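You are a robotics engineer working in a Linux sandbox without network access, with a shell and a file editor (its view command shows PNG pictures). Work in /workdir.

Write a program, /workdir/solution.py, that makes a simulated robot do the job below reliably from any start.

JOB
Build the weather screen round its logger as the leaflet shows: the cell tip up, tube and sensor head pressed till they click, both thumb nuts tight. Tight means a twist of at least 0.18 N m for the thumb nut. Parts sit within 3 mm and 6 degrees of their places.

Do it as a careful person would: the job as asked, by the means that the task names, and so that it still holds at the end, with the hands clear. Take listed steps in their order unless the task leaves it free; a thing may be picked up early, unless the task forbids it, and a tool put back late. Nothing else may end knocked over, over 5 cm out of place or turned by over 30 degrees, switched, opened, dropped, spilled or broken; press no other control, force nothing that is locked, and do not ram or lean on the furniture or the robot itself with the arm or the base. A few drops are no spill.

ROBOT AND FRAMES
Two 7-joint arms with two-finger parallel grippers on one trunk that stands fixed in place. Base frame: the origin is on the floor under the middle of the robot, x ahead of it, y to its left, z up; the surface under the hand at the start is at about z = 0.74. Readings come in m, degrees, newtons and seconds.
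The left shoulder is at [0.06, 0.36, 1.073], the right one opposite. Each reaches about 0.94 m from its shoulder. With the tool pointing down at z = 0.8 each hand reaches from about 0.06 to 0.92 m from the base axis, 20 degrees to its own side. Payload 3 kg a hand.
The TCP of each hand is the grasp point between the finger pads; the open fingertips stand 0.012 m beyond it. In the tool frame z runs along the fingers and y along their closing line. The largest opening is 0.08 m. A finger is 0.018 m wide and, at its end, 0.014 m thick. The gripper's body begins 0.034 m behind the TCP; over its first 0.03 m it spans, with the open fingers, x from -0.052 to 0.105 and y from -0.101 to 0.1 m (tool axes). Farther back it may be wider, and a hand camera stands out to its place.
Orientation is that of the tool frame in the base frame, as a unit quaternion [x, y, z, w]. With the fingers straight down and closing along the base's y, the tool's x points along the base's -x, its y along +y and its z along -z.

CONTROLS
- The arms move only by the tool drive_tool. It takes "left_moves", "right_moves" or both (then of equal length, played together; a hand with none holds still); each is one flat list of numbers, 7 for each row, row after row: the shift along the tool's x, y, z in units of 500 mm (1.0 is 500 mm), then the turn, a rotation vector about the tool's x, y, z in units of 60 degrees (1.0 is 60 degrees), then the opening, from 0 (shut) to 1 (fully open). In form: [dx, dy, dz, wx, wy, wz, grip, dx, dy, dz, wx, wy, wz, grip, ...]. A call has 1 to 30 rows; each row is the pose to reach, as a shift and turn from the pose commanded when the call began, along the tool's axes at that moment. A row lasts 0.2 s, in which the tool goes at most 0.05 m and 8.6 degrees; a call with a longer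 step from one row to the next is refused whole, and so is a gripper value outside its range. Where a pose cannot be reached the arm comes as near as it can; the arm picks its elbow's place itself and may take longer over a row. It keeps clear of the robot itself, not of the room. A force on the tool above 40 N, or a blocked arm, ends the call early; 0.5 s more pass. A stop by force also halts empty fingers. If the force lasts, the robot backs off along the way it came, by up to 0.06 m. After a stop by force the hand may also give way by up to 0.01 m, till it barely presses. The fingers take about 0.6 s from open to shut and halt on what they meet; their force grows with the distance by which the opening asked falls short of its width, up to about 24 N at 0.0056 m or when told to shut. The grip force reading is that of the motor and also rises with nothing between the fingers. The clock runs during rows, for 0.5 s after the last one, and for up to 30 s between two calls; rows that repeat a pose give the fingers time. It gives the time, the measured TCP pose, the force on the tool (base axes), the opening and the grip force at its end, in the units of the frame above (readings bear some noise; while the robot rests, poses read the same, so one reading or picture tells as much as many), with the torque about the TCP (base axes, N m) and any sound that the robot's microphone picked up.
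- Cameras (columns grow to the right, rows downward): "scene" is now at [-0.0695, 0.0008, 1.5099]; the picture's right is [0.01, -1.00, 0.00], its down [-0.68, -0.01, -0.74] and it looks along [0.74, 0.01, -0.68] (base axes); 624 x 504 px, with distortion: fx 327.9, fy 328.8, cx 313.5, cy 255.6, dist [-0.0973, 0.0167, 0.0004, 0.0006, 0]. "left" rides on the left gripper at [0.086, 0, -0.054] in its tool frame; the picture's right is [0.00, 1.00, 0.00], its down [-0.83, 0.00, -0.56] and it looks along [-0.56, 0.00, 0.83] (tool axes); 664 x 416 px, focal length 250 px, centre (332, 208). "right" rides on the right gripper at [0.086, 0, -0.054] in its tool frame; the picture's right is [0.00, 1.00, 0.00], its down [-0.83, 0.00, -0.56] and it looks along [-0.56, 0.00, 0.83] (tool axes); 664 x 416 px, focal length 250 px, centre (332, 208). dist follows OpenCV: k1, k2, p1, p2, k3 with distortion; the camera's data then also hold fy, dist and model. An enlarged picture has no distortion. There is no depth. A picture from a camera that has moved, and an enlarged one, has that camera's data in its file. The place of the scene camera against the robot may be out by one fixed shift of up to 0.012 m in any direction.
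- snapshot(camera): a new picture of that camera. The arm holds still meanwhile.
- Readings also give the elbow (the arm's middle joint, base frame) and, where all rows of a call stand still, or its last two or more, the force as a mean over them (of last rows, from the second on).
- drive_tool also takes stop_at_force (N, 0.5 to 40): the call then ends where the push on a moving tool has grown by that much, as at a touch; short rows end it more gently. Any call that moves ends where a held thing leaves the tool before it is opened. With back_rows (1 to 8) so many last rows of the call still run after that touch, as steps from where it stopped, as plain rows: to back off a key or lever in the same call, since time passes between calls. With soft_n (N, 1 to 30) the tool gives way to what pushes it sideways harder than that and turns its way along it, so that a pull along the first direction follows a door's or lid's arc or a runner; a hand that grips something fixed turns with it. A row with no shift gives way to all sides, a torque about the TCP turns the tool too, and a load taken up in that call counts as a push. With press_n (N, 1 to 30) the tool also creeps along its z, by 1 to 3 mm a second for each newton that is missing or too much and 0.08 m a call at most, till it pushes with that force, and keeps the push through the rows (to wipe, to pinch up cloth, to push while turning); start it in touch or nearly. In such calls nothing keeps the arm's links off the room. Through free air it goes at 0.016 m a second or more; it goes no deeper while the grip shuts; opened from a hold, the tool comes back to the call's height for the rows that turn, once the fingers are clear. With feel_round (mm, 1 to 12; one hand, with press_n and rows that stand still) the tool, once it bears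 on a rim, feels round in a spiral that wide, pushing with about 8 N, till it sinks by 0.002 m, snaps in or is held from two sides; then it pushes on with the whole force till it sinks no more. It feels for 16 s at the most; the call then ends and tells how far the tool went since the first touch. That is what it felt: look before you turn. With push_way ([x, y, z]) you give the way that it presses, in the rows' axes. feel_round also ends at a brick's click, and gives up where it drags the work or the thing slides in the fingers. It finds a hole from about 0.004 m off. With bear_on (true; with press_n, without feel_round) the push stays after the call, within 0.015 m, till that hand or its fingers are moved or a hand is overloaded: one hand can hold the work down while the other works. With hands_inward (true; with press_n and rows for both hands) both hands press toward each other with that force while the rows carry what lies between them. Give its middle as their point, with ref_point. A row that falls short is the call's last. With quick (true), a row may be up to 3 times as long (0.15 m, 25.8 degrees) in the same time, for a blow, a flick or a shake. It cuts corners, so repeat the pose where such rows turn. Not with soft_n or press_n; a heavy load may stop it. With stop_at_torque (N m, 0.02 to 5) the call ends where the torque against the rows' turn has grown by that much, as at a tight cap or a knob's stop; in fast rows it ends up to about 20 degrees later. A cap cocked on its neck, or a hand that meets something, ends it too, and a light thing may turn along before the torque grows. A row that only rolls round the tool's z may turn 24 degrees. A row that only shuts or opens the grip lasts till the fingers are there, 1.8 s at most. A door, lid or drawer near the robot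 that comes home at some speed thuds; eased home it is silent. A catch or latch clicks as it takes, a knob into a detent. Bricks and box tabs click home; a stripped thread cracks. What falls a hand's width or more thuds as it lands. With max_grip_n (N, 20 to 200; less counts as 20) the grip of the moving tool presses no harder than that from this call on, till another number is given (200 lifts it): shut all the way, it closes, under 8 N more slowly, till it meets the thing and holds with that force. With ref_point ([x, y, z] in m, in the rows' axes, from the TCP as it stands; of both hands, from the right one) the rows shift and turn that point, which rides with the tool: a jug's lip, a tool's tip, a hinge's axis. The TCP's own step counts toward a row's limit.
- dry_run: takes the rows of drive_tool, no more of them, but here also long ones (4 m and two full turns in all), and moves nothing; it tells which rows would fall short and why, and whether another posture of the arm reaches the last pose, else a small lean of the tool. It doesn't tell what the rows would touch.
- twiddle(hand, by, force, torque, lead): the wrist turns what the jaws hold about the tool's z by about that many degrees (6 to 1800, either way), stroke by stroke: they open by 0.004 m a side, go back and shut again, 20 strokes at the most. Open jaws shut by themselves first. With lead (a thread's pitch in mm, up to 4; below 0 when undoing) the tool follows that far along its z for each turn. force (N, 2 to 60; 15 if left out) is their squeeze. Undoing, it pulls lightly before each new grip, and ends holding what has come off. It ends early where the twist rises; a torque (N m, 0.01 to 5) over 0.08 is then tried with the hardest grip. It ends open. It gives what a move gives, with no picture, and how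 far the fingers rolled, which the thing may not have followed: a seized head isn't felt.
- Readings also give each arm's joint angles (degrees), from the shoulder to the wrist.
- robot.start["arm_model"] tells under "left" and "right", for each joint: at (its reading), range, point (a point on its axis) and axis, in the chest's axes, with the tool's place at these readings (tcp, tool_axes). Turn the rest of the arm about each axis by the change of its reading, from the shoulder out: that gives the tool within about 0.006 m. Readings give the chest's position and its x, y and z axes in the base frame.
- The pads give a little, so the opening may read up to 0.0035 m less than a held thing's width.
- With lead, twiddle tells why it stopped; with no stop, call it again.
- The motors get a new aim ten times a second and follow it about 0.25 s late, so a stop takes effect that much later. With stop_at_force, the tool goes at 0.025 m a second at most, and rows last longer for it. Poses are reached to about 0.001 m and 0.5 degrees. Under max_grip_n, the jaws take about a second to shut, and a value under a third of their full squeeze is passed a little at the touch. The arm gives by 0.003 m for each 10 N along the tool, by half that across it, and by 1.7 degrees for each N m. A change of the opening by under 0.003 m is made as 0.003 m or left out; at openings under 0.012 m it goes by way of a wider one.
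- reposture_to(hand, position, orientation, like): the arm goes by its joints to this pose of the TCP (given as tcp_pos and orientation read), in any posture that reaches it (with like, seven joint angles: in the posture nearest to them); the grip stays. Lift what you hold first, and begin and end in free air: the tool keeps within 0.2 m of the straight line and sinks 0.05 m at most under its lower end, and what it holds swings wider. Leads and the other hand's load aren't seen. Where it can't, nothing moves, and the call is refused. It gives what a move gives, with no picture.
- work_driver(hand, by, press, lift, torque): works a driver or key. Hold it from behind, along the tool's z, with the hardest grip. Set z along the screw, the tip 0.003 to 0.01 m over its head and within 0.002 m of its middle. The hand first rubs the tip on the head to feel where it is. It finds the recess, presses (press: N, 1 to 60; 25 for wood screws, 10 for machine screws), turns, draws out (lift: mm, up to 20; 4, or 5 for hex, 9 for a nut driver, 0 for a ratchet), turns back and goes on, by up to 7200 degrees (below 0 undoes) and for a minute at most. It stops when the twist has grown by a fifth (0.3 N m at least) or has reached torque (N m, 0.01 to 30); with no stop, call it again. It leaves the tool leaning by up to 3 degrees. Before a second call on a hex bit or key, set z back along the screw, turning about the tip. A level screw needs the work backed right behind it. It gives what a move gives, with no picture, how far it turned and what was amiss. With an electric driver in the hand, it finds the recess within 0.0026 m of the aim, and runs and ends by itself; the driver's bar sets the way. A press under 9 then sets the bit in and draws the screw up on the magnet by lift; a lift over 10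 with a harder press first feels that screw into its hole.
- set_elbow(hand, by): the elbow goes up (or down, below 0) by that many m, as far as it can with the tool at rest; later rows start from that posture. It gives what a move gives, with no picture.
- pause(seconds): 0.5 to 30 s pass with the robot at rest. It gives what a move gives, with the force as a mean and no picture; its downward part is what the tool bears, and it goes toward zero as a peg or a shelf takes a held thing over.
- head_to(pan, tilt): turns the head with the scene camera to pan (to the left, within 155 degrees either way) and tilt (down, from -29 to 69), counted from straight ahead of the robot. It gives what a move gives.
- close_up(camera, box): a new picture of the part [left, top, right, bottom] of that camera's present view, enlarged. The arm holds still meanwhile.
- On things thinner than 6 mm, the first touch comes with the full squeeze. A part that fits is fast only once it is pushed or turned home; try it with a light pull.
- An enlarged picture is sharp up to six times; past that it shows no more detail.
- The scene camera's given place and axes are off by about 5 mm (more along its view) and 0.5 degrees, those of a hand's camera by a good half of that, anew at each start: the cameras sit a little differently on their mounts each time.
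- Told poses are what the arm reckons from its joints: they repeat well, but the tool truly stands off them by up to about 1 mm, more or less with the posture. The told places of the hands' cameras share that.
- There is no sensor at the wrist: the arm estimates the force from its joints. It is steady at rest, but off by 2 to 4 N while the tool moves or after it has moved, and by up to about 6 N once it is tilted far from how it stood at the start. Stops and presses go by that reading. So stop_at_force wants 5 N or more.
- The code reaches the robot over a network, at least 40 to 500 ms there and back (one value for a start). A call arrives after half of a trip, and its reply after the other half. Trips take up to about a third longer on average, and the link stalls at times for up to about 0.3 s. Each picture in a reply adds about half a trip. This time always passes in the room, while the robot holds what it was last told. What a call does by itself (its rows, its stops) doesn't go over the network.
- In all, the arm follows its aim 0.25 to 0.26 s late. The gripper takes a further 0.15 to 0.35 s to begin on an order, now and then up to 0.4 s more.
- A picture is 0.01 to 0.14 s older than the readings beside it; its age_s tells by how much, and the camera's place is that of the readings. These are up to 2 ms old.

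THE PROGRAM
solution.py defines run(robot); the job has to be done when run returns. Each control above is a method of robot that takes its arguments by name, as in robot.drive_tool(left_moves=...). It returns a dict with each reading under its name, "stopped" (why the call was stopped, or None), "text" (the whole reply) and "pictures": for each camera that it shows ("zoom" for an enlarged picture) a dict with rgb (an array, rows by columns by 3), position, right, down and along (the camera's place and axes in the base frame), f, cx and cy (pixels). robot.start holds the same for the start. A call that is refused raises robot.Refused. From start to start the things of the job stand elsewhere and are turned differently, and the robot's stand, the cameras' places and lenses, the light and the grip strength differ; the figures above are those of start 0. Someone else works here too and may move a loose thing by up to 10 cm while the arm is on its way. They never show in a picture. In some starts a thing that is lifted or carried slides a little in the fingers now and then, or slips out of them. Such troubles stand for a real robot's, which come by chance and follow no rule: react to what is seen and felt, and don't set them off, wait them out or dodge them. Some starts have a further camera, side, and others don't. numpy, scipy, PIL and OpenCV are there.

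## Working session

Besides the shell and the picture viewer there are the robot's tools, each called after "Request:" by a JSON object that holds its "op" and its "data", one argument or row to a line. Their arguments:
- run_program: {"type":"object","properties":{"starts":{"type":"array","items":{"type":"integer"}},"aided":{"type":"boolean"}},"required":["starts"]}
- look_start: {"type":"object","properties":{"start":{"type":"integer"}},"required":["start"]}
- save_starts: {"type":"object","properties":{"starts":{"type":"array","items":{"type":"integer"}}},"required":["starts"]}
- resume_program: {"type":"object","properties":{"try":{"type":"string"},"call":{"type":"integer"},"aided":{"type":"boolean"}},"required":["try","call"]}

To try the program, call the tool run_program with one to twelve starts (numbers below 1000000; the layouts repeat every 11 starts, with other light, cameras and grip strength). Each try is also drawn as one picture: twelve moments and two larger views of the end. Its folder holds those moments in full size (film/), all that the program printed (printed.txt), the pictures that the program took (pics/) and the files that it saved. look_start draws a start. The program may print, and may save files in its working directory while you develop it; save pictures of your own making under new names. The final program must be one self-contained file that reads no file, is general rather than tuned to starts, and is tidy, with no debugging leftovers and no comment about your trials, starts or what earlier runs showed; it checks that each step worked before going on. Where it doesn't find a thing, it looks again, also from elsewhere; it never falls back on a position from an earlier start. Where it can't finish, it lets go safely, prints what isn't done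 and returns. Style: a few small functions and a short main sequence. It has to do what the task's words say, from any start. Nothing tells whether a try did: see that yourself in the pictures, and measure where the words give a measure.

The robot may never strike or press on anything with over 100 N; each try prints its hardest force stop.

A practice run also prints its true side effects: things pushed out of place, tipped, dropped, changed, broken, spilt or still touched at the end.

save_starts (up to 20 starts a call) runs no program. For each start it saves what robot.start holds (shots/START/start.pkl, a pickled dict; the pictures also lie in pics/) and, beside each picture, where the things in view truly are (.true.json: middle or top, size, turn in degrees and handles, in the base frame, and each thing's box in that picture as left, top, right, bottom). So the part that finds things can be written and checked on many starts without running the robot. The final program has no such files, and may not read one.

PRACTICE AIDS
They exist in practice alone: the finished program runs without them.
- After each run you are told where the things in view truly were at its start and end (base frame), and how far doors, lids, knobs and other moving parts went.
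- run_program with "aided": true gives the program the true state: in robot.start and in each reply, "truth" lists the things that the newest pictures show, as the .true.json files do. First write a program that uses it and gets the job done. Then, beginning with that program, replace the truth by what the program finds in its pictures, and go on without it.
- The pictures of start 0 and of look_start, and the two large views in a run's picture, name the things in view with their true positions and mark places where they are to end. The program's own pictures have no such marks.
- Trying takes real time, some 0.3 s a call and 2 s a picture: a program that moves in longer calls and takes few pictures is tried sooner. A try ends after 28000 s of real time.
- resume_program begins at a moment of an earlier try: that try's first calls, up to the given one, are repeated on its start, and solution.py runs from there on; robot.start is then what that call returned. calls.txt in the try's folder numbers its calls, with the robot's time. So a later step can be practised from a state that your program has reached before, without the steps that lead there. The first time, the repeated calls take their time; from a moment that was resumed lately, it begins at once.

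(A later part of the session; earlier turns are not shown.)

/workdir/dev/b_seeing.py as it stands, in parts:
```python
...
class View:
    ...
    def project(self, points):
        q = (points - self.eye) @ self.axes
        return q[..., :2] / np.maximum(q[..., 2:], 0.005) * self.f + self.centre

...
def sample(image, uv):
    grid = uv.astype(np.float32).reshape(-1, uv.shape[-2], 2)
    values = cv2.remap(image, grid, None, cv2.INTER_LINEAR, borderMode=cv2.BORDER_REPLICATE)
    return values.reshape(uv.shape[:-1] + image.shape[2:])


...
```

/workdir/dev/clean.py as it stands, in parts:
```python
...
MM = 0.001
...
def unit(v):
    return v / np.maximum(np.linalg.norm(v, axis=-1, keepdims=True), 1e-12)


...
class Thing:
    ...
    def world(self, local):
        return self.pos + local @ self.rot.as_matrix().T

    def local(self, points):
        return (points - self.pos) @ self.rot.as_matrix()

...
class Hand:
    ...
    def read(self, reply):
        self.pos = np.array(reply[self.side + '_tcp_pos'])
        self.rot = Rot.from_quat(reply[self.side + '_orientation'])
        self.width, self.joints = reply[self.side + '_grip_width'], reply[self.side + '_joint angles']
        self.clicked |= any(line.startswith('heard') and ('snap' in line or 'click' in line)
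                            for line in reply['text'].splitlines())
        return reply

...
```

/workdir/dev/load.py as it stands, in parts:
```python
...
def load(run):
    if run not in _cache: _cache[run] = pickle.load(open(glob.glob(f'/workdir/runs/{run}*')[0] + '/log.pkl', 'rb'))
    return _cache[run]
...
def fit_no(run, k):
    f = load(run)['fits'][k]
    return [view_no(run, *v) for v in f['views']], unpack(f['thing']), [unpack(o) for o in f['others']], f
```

```bash
cd /workdir && cat dev/x_debug.py; echo ------; cat dev/ed.py; echo ------; cat dev/brief.py; echo -----; cat dev/mkresume.py; echo -----; cat dev/r1.py; echo ----; cat dev/show.py; echo ----; cat dev/load.py
```

```text
# ======== dev-only logging
import pickle as _pk, time as _tm, traceback as _tb, sys as _sys, os as _os
_LOG = []; _VIEWS = []; _FITS = []; _T = [0.0]
np.set_printoptions(precision=1, suppress=True, linewidth=200)
def _say(*a):
    _LOG.append(f'{_T[0]:6.1f} ' + ' '.join(str(x) for x in a))
def _desc(t):
    return f'{t.kind} {t.pos * 1000} tilt {t.axis[:2] / DEG} yaw {t.yaw:.1f}'
def _wrap(owner, name, after=None, before=None):
    f = owner[name] if isinstance(owner, dict) else getattr(owner, name)
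    def g(*a, **k):
        if before: before(*a, **k)
        r = f(*a, **k)
        if after: after(r, *a, **k)
        return r
    owner.__setitem__(name, g) if isinstance(owner, dict) else setattr(owner, name, g)
_N = [0]
def _read(r, hand, reply):
    _T[0] = reply['t']
    extra = [l[:150] for l in reply['text'].split('\n') if l.startswith(('heard', 'stopped', 'fingers rolled', 'felt'))]
    if reply['stopped'] or extra: _say('   #%d' % _N[0], hand.side, hand.pos * 1000, 'w %.1f' % (hand.width * 1000), 'F', reply[hand.side + '_ft_force'], extra or reply['stopped'][:150])
_wrap(Hand, 'read', _read)
def _look(v, job, hand, point, field):
    v.no = len(_VIEWS); pic = dict(v.picture); pic['rgb'] = cv2.imencode('.png', pic['rgb'])[1]
    _VIEWS.append(dict(side=hand.side, picture=pic, mount=hand.mount.copy(), hands=v.hands, white=hand.white, call=_N[0]))
_wrap(Job, 'look', _look)
def _pack(t):
    names = {id(s): n for n, s in SOLIDS.items()}
    return (t.kind, t.pos.copy(), t.rot.as_quat(), [(names.get(id(s), 'rod'), at) for s, at in t.pieces])
def _refine(r, views, thing, slack, others=(), axes=None):
    f = _sys._getframe(2); names = []
    while f: names.append(f.f_code.co_name); f = f.f_back
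    if 'parts_in' in names or 'calibrate' in names: return
    why = [n for n in names if n not in ('g', 'run', '<listcomp>')][0]
    _FITS.append(dict(why=why, views=[(v.no, v.eye.copy(), v.axes.copy()) for v in views], thing=_pack(r[0]), start=_pack(thing), others=[_pack(o) for o in others], q=r[1]))
    _say(f'  fit{len(_FITS) - 1} v{[v.no for v in views]} {why} q={r[1]:.2f}', _desc(r[0]))
_wrap(globals(), 'refine', _refine)
_wrap(Job, 'calibrate', lambda r, job, hand: _say('calibrated', hand.side, hand.mount * 1000, _desc(job.base), hand.white * 100))
_wrap(Job, 'survey', lambda r, job, hand, spot: _say('survey', hand.side, spot, ' '.join(f'{t.kind}({t.pos[0]*1000:.0f},{t.pos[1]*1000:.0f},{t.pos[2]*1000:.0f})' for t in job.loose)))
def _yp(rot): return '(%.0f,%.0f)' % (heading(-rot.apply(X)), np.arcsin(-rot.apply(X)[2]) / DEG)
_wrap(Job, 'plan', lambda r, job, part, step: _say(' plan', _desc(part), r and (r[0].side, _yp(r[1]), _yp(r[2]))))
def _state(job, step):
    _say('STEP', (LEAFLET + TIGHT_NUTS).index(step), step, 'call', _N[0], 'q3', [round(h.joints[2]) for h in job.hands])
    _STATES[_N[0]] = dict(step=(LEAFLET + TIGHT_NUTS).index(step), base=_pack(job.base), loose=[_pack(t) for t in job.loose], hands=[(h.mount, h.white, h.eye, h.gaze, h.opening) for h in job.hands])
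_STATES = {}
_wrap(Job, 'fit', before=_state)
_wrap(Job, 'tighten', before=_state)
_B = [None]
_wrap(Job, 'sight', lambda r, job, hand, step: _say('  sight: shift', (hand.part.pos - _B[0].pos) * 1000, 'in base', job.base.local(hand.part.pos) * 1000, 'dyaw %.1f' % half_turn(hand.part.yaw - job.base.yaw), 'w %.1f' % (hand.width * 1000)), lambda job, hand, step: _B.__setitem__(0, hand.part))
_wrap(Hand, 'lower', lambda r, hand, by, *a, **k: _say(f'  lower {by * 1000:.1f} -> {r * 1000:.1f}'))
_wrap(Job, 'height_of', lambda r, *a: _say('  height', round(r * 1000, 1)))
_wrap(Hand, 'unwind', lambda r, hand: _say('  unwound', hand.side, np.array(hand.joints)), lambda hand: _say('  wound', hand.side, np.array(hand.joints)))
_M = []
def _drive(r, hand, pos=None, rot=None, **k):
    if pos is not None and 'stop_at_force' not in k and 'press_n' not in k:
        _M.append((_N[0], (hand.pos - pos) * 1000, 0 * Z if rot is None else (hand.rot * rot.inv()).as_rotvec() / DEG))
_wrap(Hand, 'drive', _drive)
_wrap(Hand, 'move', lambda r, hand, *a, **k: len(_M) > 2 and _say('  slowmove', hand.side, hand.pos * 1000, [f'#{n} {p} {w}' for n, p, w in _M]), lambda *a, **k: _M.clear())
Setback.__init__ = lambda self, *a: _say('SETBACK', *a, 'call', _N[0])
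class _Counting:
    def __init__(self, robot): self._r = robot
    def __getattr__(self, name):
        f = getattr(self._r, name)
        if name in ('start', 'Refused'): return f
        def g(**k):
            _N[0] += 1
            return f(**k)
        return g
_run = run
def run(robot):
    t0 = _tm.process_time()
    try:
        _run(_Counting(robot))
    except Exception:
        _say(_tb.format_exc()); print(_tb.format_exc()[-500:])
    finally:
        open('log.txt', 'w').write('\n'.join(_LOG))
        _pk.dump(dict(views=_VIEWS, fits=_FITS, states=_STATES), open('log.pkl', 'wb'))
        print('cpu %.0f' % (_tm.process_time() - t0), [l[7:] for l in _LOG if 'SETBACK' in l][:12])
------
def sub(path, old, new, count=1):
    s = open(path).read(); assert old in s, (path, old[:60]); open(path, 'w').write(s.replace(old, new, count))
def between(path, a, b, new):
    s = open(path).read(); i = s.index(a); j = s.index(b, i) if b else len(s); open(path, 'w').write(s[:i] + new + s[j:])
A, B, C, D, XD = (f'/workdir/dev/{n}.py' for n in ('a_parts', 'b_seeing', 'c_hands', 'd_job', 'x_debug'))
------
import sys, re, glob
for d in sorted(sum((glob.glob(f'/workdir/runs/{a}*') for a in sys.argv[1:]), [])):
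    print('==', d.split('/')[-1]); text = open(d + '/log.txt').read()
    out = []
    for k, chunk in enumerate(re.split(r'(?m)^(?=.*STEP )', text)):
        L = chunk.split('\n')
        if k == 0:
            out += [l for l in L if 'SETBACK' in l or 'Error' in l]; continue
        head = re.search(r"STEP (\d+) Step\(kind='(\w+)'.*call (\d+)", L[0])
        ev = []
        for l in L[1:]:
            m = re.search(r'sight: shift \[(.*?)\] in base \[(.*?)\] dyaw (\S+) w (\S+)', l)
            if m:
                s = [float(x) for x in m.group(1).split()]
                ev.append('s' + ('(%.0f,%.0f,%.0f)' % tuple(s) if max(map(abs, s)) > 2.4 else '') + ('y' + m.group(3) if head.group(2) in ('ring', 'roof') and abs(float(m.group(3))) > 1.5 else ''))
            m = re.search(r'(fit\d+) .* (sight|standing|lying|tighten) q=(\S+) (\w+)', l)
            if m and float(m.group(3)) < 0.5 and (m.group(2), m.group(4)) != ('sight', 'base'): ev.append(f'{m.group(1)}:{m.group(2)[:3]}q{m.group(3)}')
            m = re.search(r'lower (\S+) -> (\S+)', l)
            if m and float(m.group(1)) - float(m.group(2)) > 1.6: ev.append(f'L{m.group(1)}>{m.group(2)}')
            m = re.search(r'height (\S+)$', l)
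            if m and (m.group(1) == 'inf' or abs(float(m.group(1))) > 0.8): ev.append('h' + m.group(1))
            if ' plan ' in l: ev.append('p' if 'None' not in l else 'pNone')
            if 'slowmove' in l: ev.append('slow')
            if 'survey' in l: ev.append('survey')
            if 'heard' in l: ev.append(re.search(r'heard: (\w+)', l).group(1))
            if 'SETBACK' in l or 'Error' in l: ev.append('\n     ' + l[7:])
            m = re.search(r'rolled: (\S+?)\'', l)
            if m: ev.append('%.0f' % float(m.group(1)) + ('T' if 'torque' in l else ''))
        if ev not in (['p', 's'], ['p', 's', 's']): out.append(f'{head.group(1)} {head.group(2)} #{head.group(3)}: ' + ' '.join(ev))
    print(' | '.join(out))
-----
# mkresume.py RUN CALL [extra.py] : builds solution.py that goes on from the STEP that began at that call
import pickle, sys, glob, os, base64
log = pickle.load(open(glob.glob(f'/workdir/runs/{sys.argv[1]}*')[0] + '/log.pkl', 'rb'))
call = int(sys.argv[2]); key = max(k for k in log['states'] if k <= call); st = log['states'][key]
st['hands'] = [(m, w, e, g.as_quat(), o) for m, w, e, g, o in st['hands']]
def plain(x):
    if hasattr(x, 'tolist'): return x.tolist()
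    if isinstance(x, (list, tuple)): return [plain(y) for y in x]
    if isinstance(x, dict): return {k: plain(v) for k, v in x.items()}
    return x
open('/workdir/dev/_resume.py', 'w').write(f'''
_ST = {plain(st)!r}
_N[0] = {call}
def _unpack(t): return Thing(t[0], t[1], Rot.from_quat(t[2]), [(SOLIDS.get(n, ROD), np.array(at)) for n, at in t[3]])
def _job(robot):
    robot.start['pictures'] = {{s: robot.snapshot(camera=s)['pictures'][s] for s in ('left', 'right')}}
    job = Job(robot); job.base = _unpack(_ST['base']); job.loose = [_unpack(t) for t in _ST['loose']]
    for h, (m, w, e, g, o) in zip(job.hands, _ST['hands']):
        h.mount, h.white, h.eye, h.gaze = np.array(m), np.array(w), np.array(e), Rot.from_quat(g)
        h.opening = h.width if robot.start[h.side + '_grasp_force'] < 5 else 0
    return job, _ST['step']
''' + (open(sys.argv[3]).read() if len(sys.argv) > 3 else ''))
os.system('sh /workdir/dev/build.sh dev/_resume.py'); print('state of call', key, 'step', st['step'])
-----
def _run(robot):
    job, k = _job(robot)
    for n, (i, yaw, off) in enumerate([(0, 72, [0, 0, 0]), (1, -72, [0, 0, 0]), (3, 72, [.7, 0, 0]), (4, 0, [1.2, 0, 0]), (6, 0, [-1.2, 0, 0]), (7, 0, [0, 1.2, 0]), (9, 40, [0, 0, 0])]):
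        step = LEAFLET[i]._replace(home=31 + 16 * (n // 2))
        hand, rot = job.take(step)
        def err(): return (hand.part.pos - job.seat(step, step.mouth).pos) * 1000
        job.line_up(hand, step, pointing(yaw, 15))
        hand.lower(job.short_of(hand, step.mouth - 5), 1.5 * MM, force=15)
        e0 = err()
        hand.drive(hand.aim + turn(Z, yaw).apply(off) * MM - 3 * MM * Z)
        out = []
        for _ in range(7):
            r = hand.drive(hand.aim - 2 * MM * Z, rest=2)
            f = np.array(r['right_ft_force']); out.append(f"{err()}F{f}T{np.array(r['right_ft_torque']) * 100}")
            if f[2] > 7: break
        print(yaw, off, e0, ' '.join(out[:1] + out[-3:]))
        job.let_go(hand)
        print('   home?', job.height_of(step))
        job.base.pieces.append((SOLIDS[step.kind], np.array([step.x, 0, step.home]) * MM))
----
exec(open('/workdir/dev/load.py').read())
# show.py run cols scale fitK.. | vK..
run_, cols, sc = sys.argv[1], int(sys.argv[2]), float(sys.argv[3]); ims = []
for a in sys.argv[4:]:
    if a[0] == 'v': ims.append(label(overlay(view_no(run_, int(a[1:])), []), a)); continue
    views, t, others, f = fit_no(run_, int(a))
    for v in views: ims.append(label(overlay(v, [t] + [o for o in others if o.kind == 'base' and f['why'] != 'standing'], others), f"{a} v{v.no} {f['why']} {t.kind} q={f['q']:.2f}"))
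sheet(ims, '/workdir/tmp/a.png', cols, sc)
----
for f in ('a_parts', 'b_seeing', 'c_hands', 'd_job'): exec(compile(open(f'/workdir/dev/{f}.py').read(), f, 'exec'))
import pickle, json, glob, time, sys, os
np.set_printoptions(precision=1, suppress=True, linewidth=200)
def overlay(view, things, others=(), sc=1, boxes=False):
    im = cv2.resize(view.picture['rgb'][..., ::-1], None, fx=sc, fy=sc, interpolation=cv2.INTER_CUBIC).copy()
    if boxes:
        for pos, rot, bs in view.hands:
            for b in bs:
                c = pos + rot.apply(np.array(list(itertools.product(*b.T))))
                if ((c - view.eye) @ view.axes[:, 2]).min() > 0.01:
                    cv2.polylines(im, [cv2.convexHull((view.project(c) * sc).astype(np.int32))], True, (255, 128, 0), 1)
    for k, t in enumerate(things):
        local, n = outline(view, t, list(others) + [o for o in things if o is not t])
        for u, v in view.project(t.world(local)):
            cv2.circle(im, (int(((u + .5) * sc - .5) * 16), int(((v + .5) * sc - .5) * 16)), 14, (0, 160, 0) if t.kind == 'base' else (0, 0, 255), -1, cv2.LINE_AA, 4)
    return cv2.rotate(im, cv2.ROTATE_180)
def label(im, text):
    cv2.rectangle(im, (0, 0), (len(text) * 9, 16), (0, 0, 0), -1); cv2.putText(im, text, (2, 12), 0, 0.45, (0, 255, 255), 1); return im
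def sheet(ims, out, cols=3, sc=1):
    H, W = int(416 * sc), int(664 * sc)
    ims = [cv2.resize(i, (W, H), interpolation=cv2.INTER_AREA) for i in ims]
    while len(ims) % cols: ims.append(ims[0] * 0)
    cv2.imwrite(out, np.vstack([np.hstack(ims[i:i + cols]) for i in range(0, len(ims), cols)]))
def unpack(t):
    return Thing(t[0], t[1], Rot.from_quat(t[2]), [(SOLIDS.get(n, ROD), at) for n, at in t[3]])
_cache = {}
def load(run):
    if run not in _cache: _cache[run] = pickle.load(open(glob.glob(f'/workdir/runs/{run}*')[0] + '/log.pkl', 'rb'))
    return _cache[run]
def view_no(run, no, eye=None, axes=None):
    e = load(run)['views'][no]; pic = dict(e['picture']); pic['rgb'] = cv2.imdecode(pic['rgb'], 1)
    v = View(pic, e['mount'], e['hands'], e['white']); v.no = no
    if eye is not None: v.eye, v.axes = eye, axes
    return v
def fit_no(run, k):
    f = load(run)['fits'][k]
    return [view_no(run, *v) for v in f['views']], unpack(f['thing']), [unpack(o) for o in f['others']], f
```

View /workdir/start0/pics/000_scene.png

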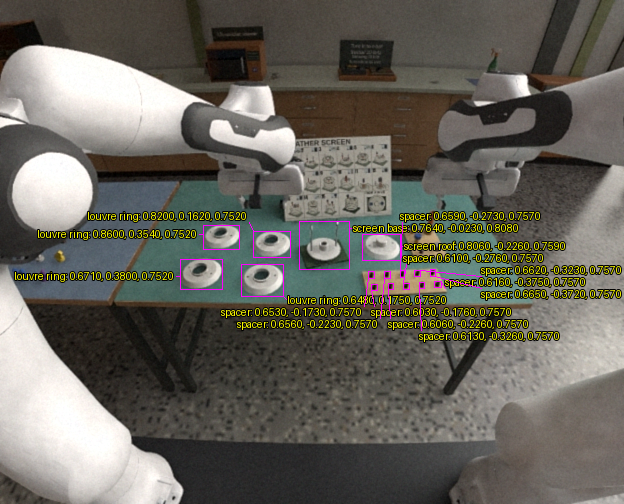

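```bash
cd /workdir && cat dev/t14b.py; ls runs | tail -30; cat runs/020_start45/printed.txt; cat runs/020_start45/calls.txt | head -30
```

```text
import pickle, numpy as np, glob
np.set_printoptions(precision=1, suppress=True, linewidth=200)
out = sum((pickle.load(open(f,'rb')) for f in sorted(glob.glob('/workdir/tmp/t14_020*.pkl'))), [])
for kind in ('spacer','ring','roof','tube','cell','head','nut'):
    rows = [o for o in out if o[2]==kind]
    e = np.array([np.hypot(*o[3][:2]) + 0.75 * abs(o[6] - o[7]) for o in rows]); ok = np.array([o[4]-o[5]<1.6 for o in rows])
    print(kind, len(rows), 'minq', np.min([o[8] for o in rows],0)*100, ' '.join(f'[{lo}-{hi}) {ok[m].sum()}/{m.sum()}' for lo,hi in ((0,.3),(.3,.6),(.6,.9),(.9,1.2),(1.2,1.6),(1.6,9)) for m in [(e>=lo)&(e<hi)]))
last = None
for o in out:
    if o[2] in ('ring', 'roof') and o[0][-2:] in ('44', '47', '48', '51', '55'): print(o[0][-2:], o[1], o[3], 'ok' if o[4]-o[5]<1.6 else 'MISS', 'dyaw %.1f base %.1f' % o[6:8], np.array(o[9]), o[10])
014_start22
015_start22
015_start25
015_start28
016_start33
016_start34
016_start35
016_start37
016_start38
016_start40
016_start41
016_start42
017_start41
018_start41
019_start42
020_start44
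020_start45
020_start46
020_start47
020_start48
020_start49
020_start50
020_start51
020_start52
020_start53
020_start54
020_start55
021_start52
022_start52
023_start52
The weather screen is built.
cpu 75 ['SETBACK the right hand did not get where it was sent (None) call 375', 'SETBACK the right hand did not get where it was sent (None) call 460', 'SETBACK the base is not where it was call 537', 'SETBACK the base is not where it was call 653']
1 1.8 s drive_tool
2 4.7 s drive_tool
3 4.9 s close_up
4 6.9 s drive_tool
5 7.2 s close_up
6 9.5 s drive_tool
7 9.7 s close_up
8 11.7 s drive_tool
9 13.0 s drive_tool
10 13.2 s close_up
11 14.6 s drive_tool
12 17.9 s drive_tool
13 19.2 s drive_tool
14 19.4 s close_up
15 20.8 s drive_tool
16 22.7 s drive_tool
17 22.9 s close_up
18 26.5 s drive_tool
19 26.7 s close_up
20 31.8 s drive_tool
21 31.9 s close_up
22 36.3 s drive_tool
23 39.0 s drive_tool
24 39.2 s close_up
25 41.6 s drive_tool
26 41.8 s close_up
27 43.8 s drive_tool
28 45.1 s drive_tool
29 45.3 s close_up
30 46.7 s drive_tool
```

```bash
cd /workdir && cat dev/t14.py; python dev/brief.py 020_start45 020_start44 020_start53 | cut -c1-900
```

```text
exec(open('/workdir/dev/load.py').read())
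import re
out = []
for run_ in sys.argv[1:]:
    log = load(run_); fits = log['fits']; lines = open(glob.glob(f'/workdir/runs/{run_}*')[0] + '/log.txt').read().split('\n')
    for k, f in enumerate(fits):
        if f['why'] != 'sight' or len(f['views']) != 2: continue
        i = next(i for i, l in enumerate(lines) if f' fit{k} ' in l)
        nxt = [l for l in lines[i + 1:i + 12] if ' lower ' in l or ' fit' in l or 'SETBACK' in l]
        if not nxt or ' lower ' not in nxt[0]: continue
        a, b = map(float, re.search(r'lower (\S+) -> (\S+)', nxt[0]).groups())
        oviews, old, (base,), _ = fit_no(run_, k)
        if old.wide: old = with_holes(oviews, old)
        views = [view_no(run_, v[0]) for v in f['views']]
        part = unpack(fits[k - 3]['thing'])
        x = base.local(part.pos)[0] / MM; posts = base.posts(*(RODS if part.wide else [0] if abs(x) < 20 else [43 * int(np.sign(x))]))
        offset = part.pos - views[0].eye
        qa = [align(v, base, [part]) for v in views]
        qb = [align(v, posts, [base, part]) for v in views]
        dy = refine(views[1:], posts, [1, 1, .2, 0, 0, 1], [base, part])[0].yaw - base.yaw if part.wide else 0
        part = part.at(views[0].eye + offset, part.rot)
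        new = triangulate(views, part, [base])
        ys = [with_holes([v], part).yaw - old.yaw for v in views] if part.wide else [0, 0]
        out.append((run_, k, old.kind, (new.pos - old.pos) * 1000, a, b, new.yaw - old.yaw, dy, qa + qb, ys, (new.pos - part.pos) * 1000))
pickle.dump(out, open(f'/workdir/tmp/t14_{sys.argv[1]}.pkl', 'wb'))
== 020_start44
2 ring #83: p fit20:staq0.10 survey p s L9.1>4.3 fit29:sigq0.42 sy-3.4 fit33:sigq0.35 s | 3 spacer #119: p s L9.2>4.0 s | 4 spacer #146: p s L9.3>4.6 s L9.3>3.2 s L8.5>4.3 s(-3,-1,1) s L8.9>5.3 
     SETBACK the spacer did not go on call 186 L20.0>6.3 survey survey survey survey hinf | 4 spacer #211: p s fit83:sigq0.44 s | 5 ring #232: p sy-1.8 L8.8>5.2 s L9.2>5.3 s L9.2>5.6 s | 7 spacer #294: p s s fit124:sigq0.36 s(-8,-1,4) fit128:sigq0.35 s(-4,-0,-2) L35.1>32.5 hinf 
     SETBACK the spacer is not home call 324 survey survey survey survey hinf | 7 spacer #342: pNone p s s | 8 ring #363: p fit152:sigq0.38 fit155:sigq0.31 s(-0,-1,-2)y-2.4 sy-1.6 | 9 spacer #386: pNone p 
     SETBACK the spacer slipped out of the fingers call 395 survey survey survey survey hinf | 9 spacer #415: pNone p s | 10 spacer #433: pNone p s | 11 ring #452: p s L9.0>4.9 fit192:sigq0.47 s L8.7>3.6 fit196:sigq0.48 s L8.6>3.8 s L8.7>4.5 
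     SETBACK the ring did not go on call 492 
     SETBACK the ring slipped out of the fingers call 496 survey survey survey survey hinf | 11 ring #515: p fit212:sigq0.47 sy-2.6 L8.5>4.4 fit216:sigq0.47 s L8.6>3.3 fit220:sigq0.48 s L8.9>3.8 fit224:sigq0.45 s L9.3>4.4 
     SETBACK the ring did not go on call 551 L20.0>11.4 survey survey survey survey hinf | 11 ring #576: p sy-1.6 | 12 tube #594: p s s L16.8>13.3 snap | 13 cell #619: p s s s fit266:sigq0.41 s L9.3>4.5 s fit274:sigq0.46 s s | 14 head #661: p s snap | 15 spacer #679: pNone p s(-0,-4,-2) s s(3,-4,-4) slow s slow 
     SETBACK the right hand did not get where it was sent (None) call 711 
     SETBACK the right hand did not get where it was sent (None) call 715 
     SETBACK the right hand did not get where it was sent (None) call 719 
     SETBACK the right hand did not get where it was sent (None) call 723 
     SETBACK the right hand did not get where it was sent (None) call 727 
     SETBACK the spacer slipped out of the fingers call 728 
     SETBACK the left hand did not get where it was sent (None) call 732
== 020_start45
12 tube #286: p s(1,0,3) s L17.1>12.5 s(-2,-0,-1) L16.8>12.6 snap | 14 head #338: p fit123:sigq0.45 fit126:sigq0.43 s(-1,-2,8) s(8,1,-2) fit134:sigq0.45 s(-4,-0,4) s(-3,-0,0) L8.9>1.1 s(9,1,0) s(4,0,3) s 
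     SETBACK the right hand did not get where it was sent (None) call 375 slow L20.0>0.0 survey survey survey survey hinf | 14 head #403: p s snap | 15 spacer #423: p s L9.4>4.8 s s L27.4>8.1 s slow s 
     SETBACK the right hand did not get where it was sent (None) call 460 L20.0>10.2 survey survey survey survey hinf | 15 spacer #485: p s L8.6>2.8 s L8.8>4.6 s L26.9>24.7 | 16 spacer #515: p s s L8.9>5.9 
     SETBACK the base is not where it was call 537 L20.0>14.4 survey survey survey survey hinf | 19 nut #620: p s L9.0>6.0 s L8.9>5.4 s L9.1>6.4 
     SETBACK the base is not where it was call 653 L20.0>11.7 survey survey survey survey hinf | 20 nut #696: 480 480 480 480 280T | 21 nut #721: 480 480 480 480 242T
== 020_start53
5 ring #140: p 
     SETBACK the ring slipped out of the fingers call 150 survey survey survey survey hinf | 12 tube #306: p s(3,0,1) L17.6>16.0 snap | 14 head #347: p s snap | 15 spacer #367: p 
     SETBACK the spacer slipped out of the fingers call 376 survey survey survey survey hinf | 15 spacer #394: p s s L27.0>25.3 | 16 spacer #415: survey survey survey survey survey survey survey survey survey survey survey p fit140:staq0.44 survey survey survey survey survey survey survey survey survey survey survey survey p fit141:staq0.44 survey p fit142:staq0.47 fit143:sigq0.45 fit146:sigq0.42 s fit147:sigq0.32 
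     SETBACK the spacer does not sit right in the fingers call 508 L20.0>9.4 survey survey survey survey hinf | 16 spacer #534: survey survey survey survey survey survey survey survey survey survey survey p fit155:staq0.38 survey survey survey survey survey survey pNone survey survey survey survey survey survey p fit156:staq0.45 fit157:sigq0.41 fit160:sigq0.28 s(2,8,-4) fit161:sigq0.49 fit164:sigq0.24 s(1,6,-3) fit165:sigq0.42 fit168:sigq0.24 s L27.9>14.8 fit169:sigq0.48 fit172:sigq0.26 s fit176:sigq0.27 s fit180:sigq0.31 s L27.4>11.7 fit184:sigq0.29 s L27.6>12.2 fit188:sigq0.25 s L26.9>12.4 
     SETBACK the spacer did not go on call 653 survey survey survey survey hinf | 16 spacer #678: survey survey survey survey survey survey survey survey survey survey survey p fit196:staq0.34 survey p fit197:staq0.37 survey p fit198:staq0.37 survey p fit199:staq0.32 survey p fit200:staq0.32 survey p fit201:staq0.32 survey 
     SETBACK the spacer did not stay where it was seen call 746 survey survey survey survey hinf | 16 spacer #765: survey survey survey survey survey survey survey survey survey survey survey p fit209:staq0.34 survey p fit210:staq0.31 survey p fit211:staq0.34 survey p fit212:staq0.35 survey p fit213:staq0.34 survey p fit214:staq0.37 survey 
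     SETBACK the spacer did not stay where it was seen call 833
```

```bash
cd /workdir && awk '/STEP 14/{c++} c==1' runs/020_start45/log.txt | grep -v "base \[" | cut -c1-220 | head -50; python dev/show.py 020_start45 3 0.6 123 127 131 135 139 143
```

```text
 511.8 STEP 14 Step(kind='head', x=0, home=117.5, mouth=135.3) call 338 q3 [0, -14]
 511.8  plan head [ 779.3 -417.8  750.6] tilt [0. 0.] yaw 0.0 ('right', '(-0,15)', '(-0,15)')
 517.2   fit122 v[79] standing q=0.98 head [ 778.1 -417.9  750.7] tilt [0. 0.] yaw 0.0
 520.7   lower 18.6 -> 18.1
 530.1   fit123 v[80] sight q=0.45 head [779.1  -8.7 897.6] tilt [17.1  1. ] yaw -0.7
 530.1   fit126 v[80, 81] sight q=0.43 head [778.2  -9.4 897.2] tilt [17.1  1. ] yaw -0.7
 532.8   fit127 v[82] sight q=0.58 head [786.   -6.  887.6] tilt [-3.4 -0.1] yaw -0.4
 532.8   fit130 v[82, 83] sight q=0.56 head [786.4  -6.2 887.2] tilt [-3.4 -0.1] yaw -0.4
 535.0   fit131 v[84] sight q=0.61 head [773.9  -6.4 893.2] tilt [ 1.4 -0.4] yaw -0.2
 535.0   fit134 v[84, 85] sight q=0.45 head [774.   -7.5 892.4] tilt [ 1.4 -0.4] yaw -0.2
 537.2   fit135 v[86] sight q=0.65 head [774.4  -7.1 889.1] tilt [-1.  -0.8] yaw -0.3
 537.2   fit138 v[86, 87] sight q=0.54 head [775.4  -7.4 889.3] tilt [-1.  -0.8] yaw -0.3
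 542.7    #362 right [775.4  -6.5 893.4] w 25.6 F [-1.4, -0.7, 0.4] ["stopped in row 7 (right hand): the force on the tool changed by as much as was asked; the commanded pose now lies on the row's line, as far along as t
 542.7   lower 8.9 -> 1.1
 544.0   fit139 v[88] sight q=0.71 head [787.9  -6.2 891.3] tilt [-7.2 -1.7] yaw -0.4
 544.0   fit142 v[88, 89] sight q=0.66 head [788.2  -6.6 890.6] tilt [-7.2 -1.7] yaw -0.4
 546.2   fit143 v[90] sight q=0.67 head [781.4  -5.9 893.7] tilt [ 0.3 -1.3] yaw -0.3
 546.2   fit146 v[90, 91] sight q=0.51 head [782.3  -6.6 892.5] tilt [ 0.3 -1.3] yaw -0.3
 548.3   fit147 v[92] sight q=0.53 head [778.6  -6.5 889.1] tilt [ 1.3 -0.1] yaw -0.4
 548.3   fit150 v[92, 93] sight q=0.53 head [777.1  -6.7 889.1] tilt [ 1.3 -0.1] yaw -0.4
 554.3 SETBACK the right hand did not get where it was sent (None) call 375
 564.6   slowmove right [ 765.8 -417.7  776.5] ['#378 [-0.3  0.3  2. ] [ 0.1 -0.1  0.2]', '#379 [-0.1  0.2  2. ] [0.1 0.  0.2]', '#380 [0.1 0.2 1.9] [ 0.1 -0.2 -0.3]', '#381 [0.6 0.4 1.7] [-0.2 -0.2  0.1]']
 566.2    #382 right [ 766.2 -418.2  776.5] w 25.6 F [2.7, 0.7, 4.1] ["stopped in row 4 (right hand): the force on the tool changed by as much as was asked; the commanded pose now lies on the row's line, as far along as 
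 566.2   lower 20.0 -> 0.0
 580.8 survey right (0.66, 0.3) nut(891,-399,749) roof(809,-197,740) head(787,-415,750) spacer(670,-337,749) spacer(619,-333,749)
 585.8 survey right (0.87, 0.3) spacer(670,-337,749) spacer(619,-333,749) head(786,-414,750) nut(840,-378,748) nut(891,-399,748) roof(809,-197,740)
 593.3 survey left (0.66, 0.3) spacer(670,-337,749) spacer(619,-333,749) head(786,-414,750) nut(840,-378,748) nut(891,-399,748) roof(809,-197,740)
 597.5 survey left (0.87, 0.3) spacer(670,-337,749) spacer(619,-333,749) head(786,-414,750) nut(840,-378,748) nut(891,-399,748) roof(809,-197,740)
 601.6   fit155 v[100] height_of q=0.31 head [779.7  -5.4 857.5] tilt [-0.  -0.5] yaw -94.0
 601.6   fit157 v[101] height_of q=0.31 head [779.8  -5.9 857.2] tilt [0.2 0.6] yaw -94.0
 601.6   height inf
```

View /workdir/tmp/a.png

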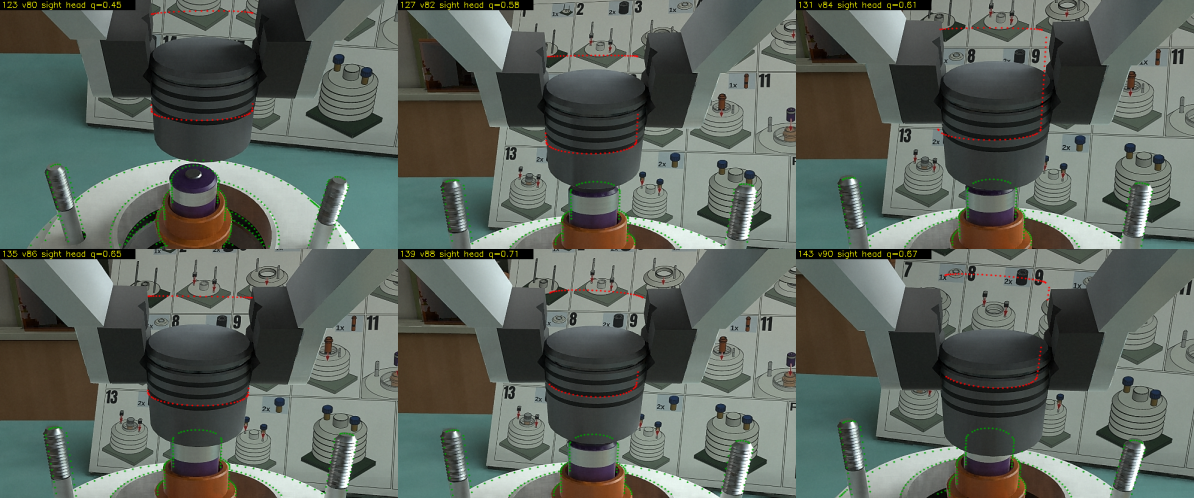

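```bash
cd /workdir && cat > dev/t15.py <<'E'
exec(open('/workdir/dev/load.py').read())
for kind in ('head', 'cell', 'nut', 'tube', 'spacer'):
  print(kind)
  n = 0
  for run_ in ('020_start45', '020_start46', '020_start47'):
    for k, f in enumerate(load(run_)['fits']):
        if f['why'] == 'sight' and len(f['views']) == 1 and f['thing'][0] == kind and f['q'] > 0.7 and n < 3:
            (v,), t, o, _ = fit_no(run_, k); n += 1
            d = t.local(v.eye); d[2] = 0; d = unit(d)
            z = np.arange(-1, t.solid.height / MM + 1.1, 0.5 if kind != 'tube' else 2)
            r = {'head': 13.4, 'cell': 7.25, 'nut': 7.5, 'tube': 10, 'spacer': 7}[kind]
            g = sample(v.image, v.project(t.world(d * r * MM + z[:, None] * MM * Z)))[:, 1]
            print(run_, k, '%.2f' % f['q'], ' '.join(f'{a:g}:{b:.0f}' for a, b in zip(z, g)))
E
python dev/t15.py
```

```text
head
020_start45 139 0.71 -1:59 -0.5:59 0:56 0.5:22 1:24 1.5:51 2:59 2.5:58 3:59 3.5:22 4:24 4.5:28 5:57 5.5:57 6:56 6.5:43 7:19 7.5:43 8:57 8.5:57 9:47 9.5:48 10:48 10.5:60 11:60 11.5:64 12:67 12.5:68 13:73 13.5:77 14:83 14.5:89 15:89 15.5:95 16:102 16.5:111 17:117 17.5:117 18:134 18.5:161 19:162 19.5:164 20:164 20.5:162 21:133 21.5:158 22:161 22.5:162 23:157 23.5:86 24:94
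020_start45 159 0.93 -1:38 -0.5:30 0:31 0.5:55 1:59 1.5:60 2:59 2.5:59 3:59 3.5:58 4:58 4.5:59 5:58 5.5:58 6:58 6.5:58 7:58 7.5:58 8:58 8.5:57 9:58 9.5:57 10:57 10.5:58 11:20 11.5:22 12:44 12.5:56 13:57 13.5:59 14:21 14.5:23 15:44 15.5:56 16:57 16.5:59 17:18 17.5:22 18:49 18.5:57 19:56 19.5:51 20:37 20.5:44 21:58 21.5:56 22:50 22.5:49 23:51 23.5:45 24:46
020_start46 175 0.95 -1:34 -0.5:105 0:125 0.5:49 1:50 1.5:49 2:49 2.5:50 3:51 3.5:50 4:47 4.5:48 5:51 5.5:49 6:48 6.5:50 7:49 7.5:49 8:51 8.5:48 9:49 9.5:49 10:50 10.5:51 11:15 11.5:17 12:34 12.5:49 13:50 13.5:49 14:15 14.5:18 15:36 15.5:49 16:51 16.5:51 17:15 17.5:18 18:39 18.5:49 19:49 19.5:39 20:25 20.5:35 21:48 21.5:49 22:42 22.5:42 23:40 23.5:53 24:54
cell
020_start45 116 0.94 -1:201 -0.5:200 0:204 0.5:110 1:36 1.5:38 2:38 2.5:37 3:37 3.5:37 4:38 4.5:38 5:38 5.5:37 6:37 6.5:38 7:35 7.5:37 8:36 8.5:37 9:35 9.5:35 10:35 10.5:35 11:34 11.5:35 12:36 12.5:34 13:34 13.5:34 14:33 14.5:33 15:35 15.5:33 16:34 16.5:33 17:33 17.5:76 18:86 18.5:88 19:87 19.5:85 20:85 20.5:87 21:87 21.5:87 22:86 22.5:57 23:23 23.5:24 24:21 24.5:16 25:17
020_start46 104 0.87 -1:194 -0.5:193 0:195 0.5:89 1:32 1.5:33 2:31 2.5:34 3:32 3.5:32 4:33 4.5:31 5:31 5.5:32 6:30 6.5:31 7:32 7.5:31 8:30 8.5:29 9:31 9.5:30 10:31 10.5:31 11:30 11.5:29 12:30 12.5:30 13:30 13.5:30 14:30 14.5:28 15:30 15.5:30 16:30 16.5:29 17:28 17.5:68 18:80 18.5:78 19:76 19.5:78 20:78 20.5:79 21:78 21.5:78 22:77 22.5:37 23:17 23.5:19 24:14 24.5:13 25:14
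020_start46 108 0.92 -1:182 -0.5:183 0:147 0.5:45 1:28 1.5:28 2:29 2.5:29 3:29 3.5:29 4:30 4.5:30 5:30 5.5:29 6:30 6.5:30 7:30 7.5:27 8:30 8.5:30 9:30 9.5:29 10:29 10.5:28 11:26 11.5:28 12:28 12.5:27 13:28 13.5:26 14:28 14.5:26 15:27 15.5:27 16:27 16.5:27 17:42 17.5:74 18:73 18.5:73 19:72 19.5:71 20:73 20.5:74 21:74 21.5:72 22:50 22.5:20 23:16 23.5:15 24:14 24.5:13 25:10
nut
020_start45 246 0.94 -1:122 -0.5:119 0:107 0.5:78 1:79 1.5:78 2:77 2.5:78 3:79 3.5:79 4:79 4.5:78 5:77 5.5:78 6:77 6.5:77 7:77 7.5:78 8:77 8.5:75 9:75 9.5:75 10:75 10.5:75 11:73 11.5:73 12:74 12.5:72 13:72 13.5:71 14:71 14.5:71 15:70 15.5:71 16:73 16.5:70 17:70 17.5:71 18:69 18.5:67 19:67 19.5:68 20:68 20.5:67 21:47 21.5:44 22:44 22.5:42 23:43 23.5:42 24:42 24.5:43 25:43 25.5:43 26:43 26.5:43 27:43 27.5:42 28:41 28.5:42 29:42 29.5:41 30:42 30.5:42 31:41 31.5:40 32:40 32.5:39 33:40 33.5:41 34:28 34.5:30 35:29 35.5:30 36:29 36.5:30 37:31 37.5:32 38:32
020_start45 253 0.95 -1:40 -0.5:95 0:127 0.5:76 1:78 1.5:78 2:78 2.5:77 3:76 3.5:76 4:76 4.5:77 5:77 5.5:77 6:77 6.5:76 7:75 7.5:76 8:76 8.5:75 9:76 9.5:75 10:75 10.5:75 11:75 11.5:75 12:74 12.5:73 13:73 13.5:73 14:72 14.5:72 15:71 15.5:72 16:72 16.5:71 17:71 17.5:70 18:68 18.5:69 19:68 19.5:69 20:68 20.5:68 21:69 21.5:55 22:47 22.5:41 23:42 23.5:42 24:42 24.5:42 25:44 25.5:44 26:43 26.5:42 27:42 27.5:41 28:42 28.5:43 29:42 29.5:41 30:40 30.5:43 31:40 31.5:41 32:42 32.5:42 33:42 33.5:41 34:42 34.5:33 35:33 35.5:34 36:34 36.5:38 37:39 37.5:42 38:45
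020_start45 257 0.94 -1:98 -0.5:80 0:93 0.5:74 1:67 1.5:67 2:68 2.5:68 3:67 3.5:65 4:65 4.5:68 5:67 5.5:66 6:65 6.5:65 7:66 7.5:67 8:63 8.5:65 9:64 9.5:64 10:63 10.5:64 11:65 11.5:64 12:64 12.5:63 13:63 13.5:63 14:63 14.5:64 15:64 15.5:63 16:63 16.5:62 17:64 17.5:63 18:62 18.5:62 19:63 19.5:64 20:63 20.5:63 21:62 21.5:52 22:46 22.5:40 23:41 23.5:42 24:42 24.5:40 25:40 25.5:41 26:41 26.5:40 27:40 27.5:41 28:40 28.5:40 29:40 29.5:39 30:40 30.5:40 31:39 31.5:41 32:40 32.5:40 33:39 33.5:40 34:38 34.5:28 35:27 35.5:28 36:27 36.5:35 37:36 37.5:37 38:39
tube
020_start45 101 0.83 -1:33 1:47 3:64 5:64 7:64 9:63 11:63 13:63 15:62 17:62 19:62 21:60 23:60 25:60 27:62 29:27 31:28 33:27 35:27 37:27 39:27 41:31 43:54 45:55 47:53 49:53 51:53 53:53 55:53 57:53 59:52 61:53 63:51 65:53 67:52 69:53 71:53 73:53 75:51 77:35 79:53 81:48 83:30 85:43 87:48 89:47 91:38 93:2 95:2
020_start45 105 0.84 -1:83 1:77 3:75 5:75 7:76 9:74 11:74 13:74 15:73 17:73 19:73 21:73 23:70 25:72 27:73 29:33 31:34 33:32 35:33 37:34 39:34 41:38 43:65 45:64 47:64 49:61 51:62 53:61 55:63 57:63 59:63 61:62 63:62 65:62 67:63 69:61 71:63 73:62 75:60 77:44 79:62 81:59 83:40 85:52 87:55 89:56 91:54 93:3 95:4
020_start45 109 0.88 -1:72 1:74 3:72 5:71 7:72 9:69 11:71 13:71 15:69 17:69 19:67 21:67 23:66 25:67 27:66 29:29 31:30 33:29 35:29 37:30 39:29 41:32 43:60 45:61 47:61 49:59 51:60 53:59 55:59 57:58 59:59 61:59 63:58 65:59 67:58 69:58 71:57 73:57 75:58 77:40 79:56 81:56 83:40 85:51 87:52 89:52 91:45 93:4 95:5
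spacer
020_start45 9 0.89 -1:109 -0.5:106 0:100 0.5:47 1:26 1.5:25 2:26 2.5:25 3:25 3.5:24 4:24 4.5:25 5:26 5.5:25 6:24 6.5:24 7:24 7.5:23 8:25 8.5:24 9:24 9.5:25 10:23 10.5:25 11:25 11.5:24 12:25 12.5:24 13:24 13.5:24 14:24 14.5:25 15:24 15.5:24 16:24 16.5:16 17:20
020_start45 16 0.89 -1:33 -0.5:37 0:108 0.5:44 1:28 1.5:27 2:28 2.5:27 3:28 3.5:27 4:25 4.5:26 5:26 5.5:28 6:26 6.5:26 7:27 7.5:26 8:26 8.5:26 9:26 9.5:26 10:27 10.5:25 11:28 11.5:27 12:26 12.5:25 13:25 13.5:26 14:28 14.5:28 15:26 15.5:27 16:25 16.5:19 17:23
020_start45 30 0.91 -1:114 -0.5:115 0:111 0.5:50 1:26 1.5:27 2:27 2.5:26 3:26 3.5:28 4:27 4.5:26 5:28 5.5:28 6:27 6.5:26 7:26 7.5:27 8:26 8.5:26 9:27 9.5:27 10:27 10.5:27 11:29 11.5:28 12:28 12.5:27 13:26 13.5:28 14:27 14.5:28 15:28 15.5:27 16:26 16.5:19 17:20
```

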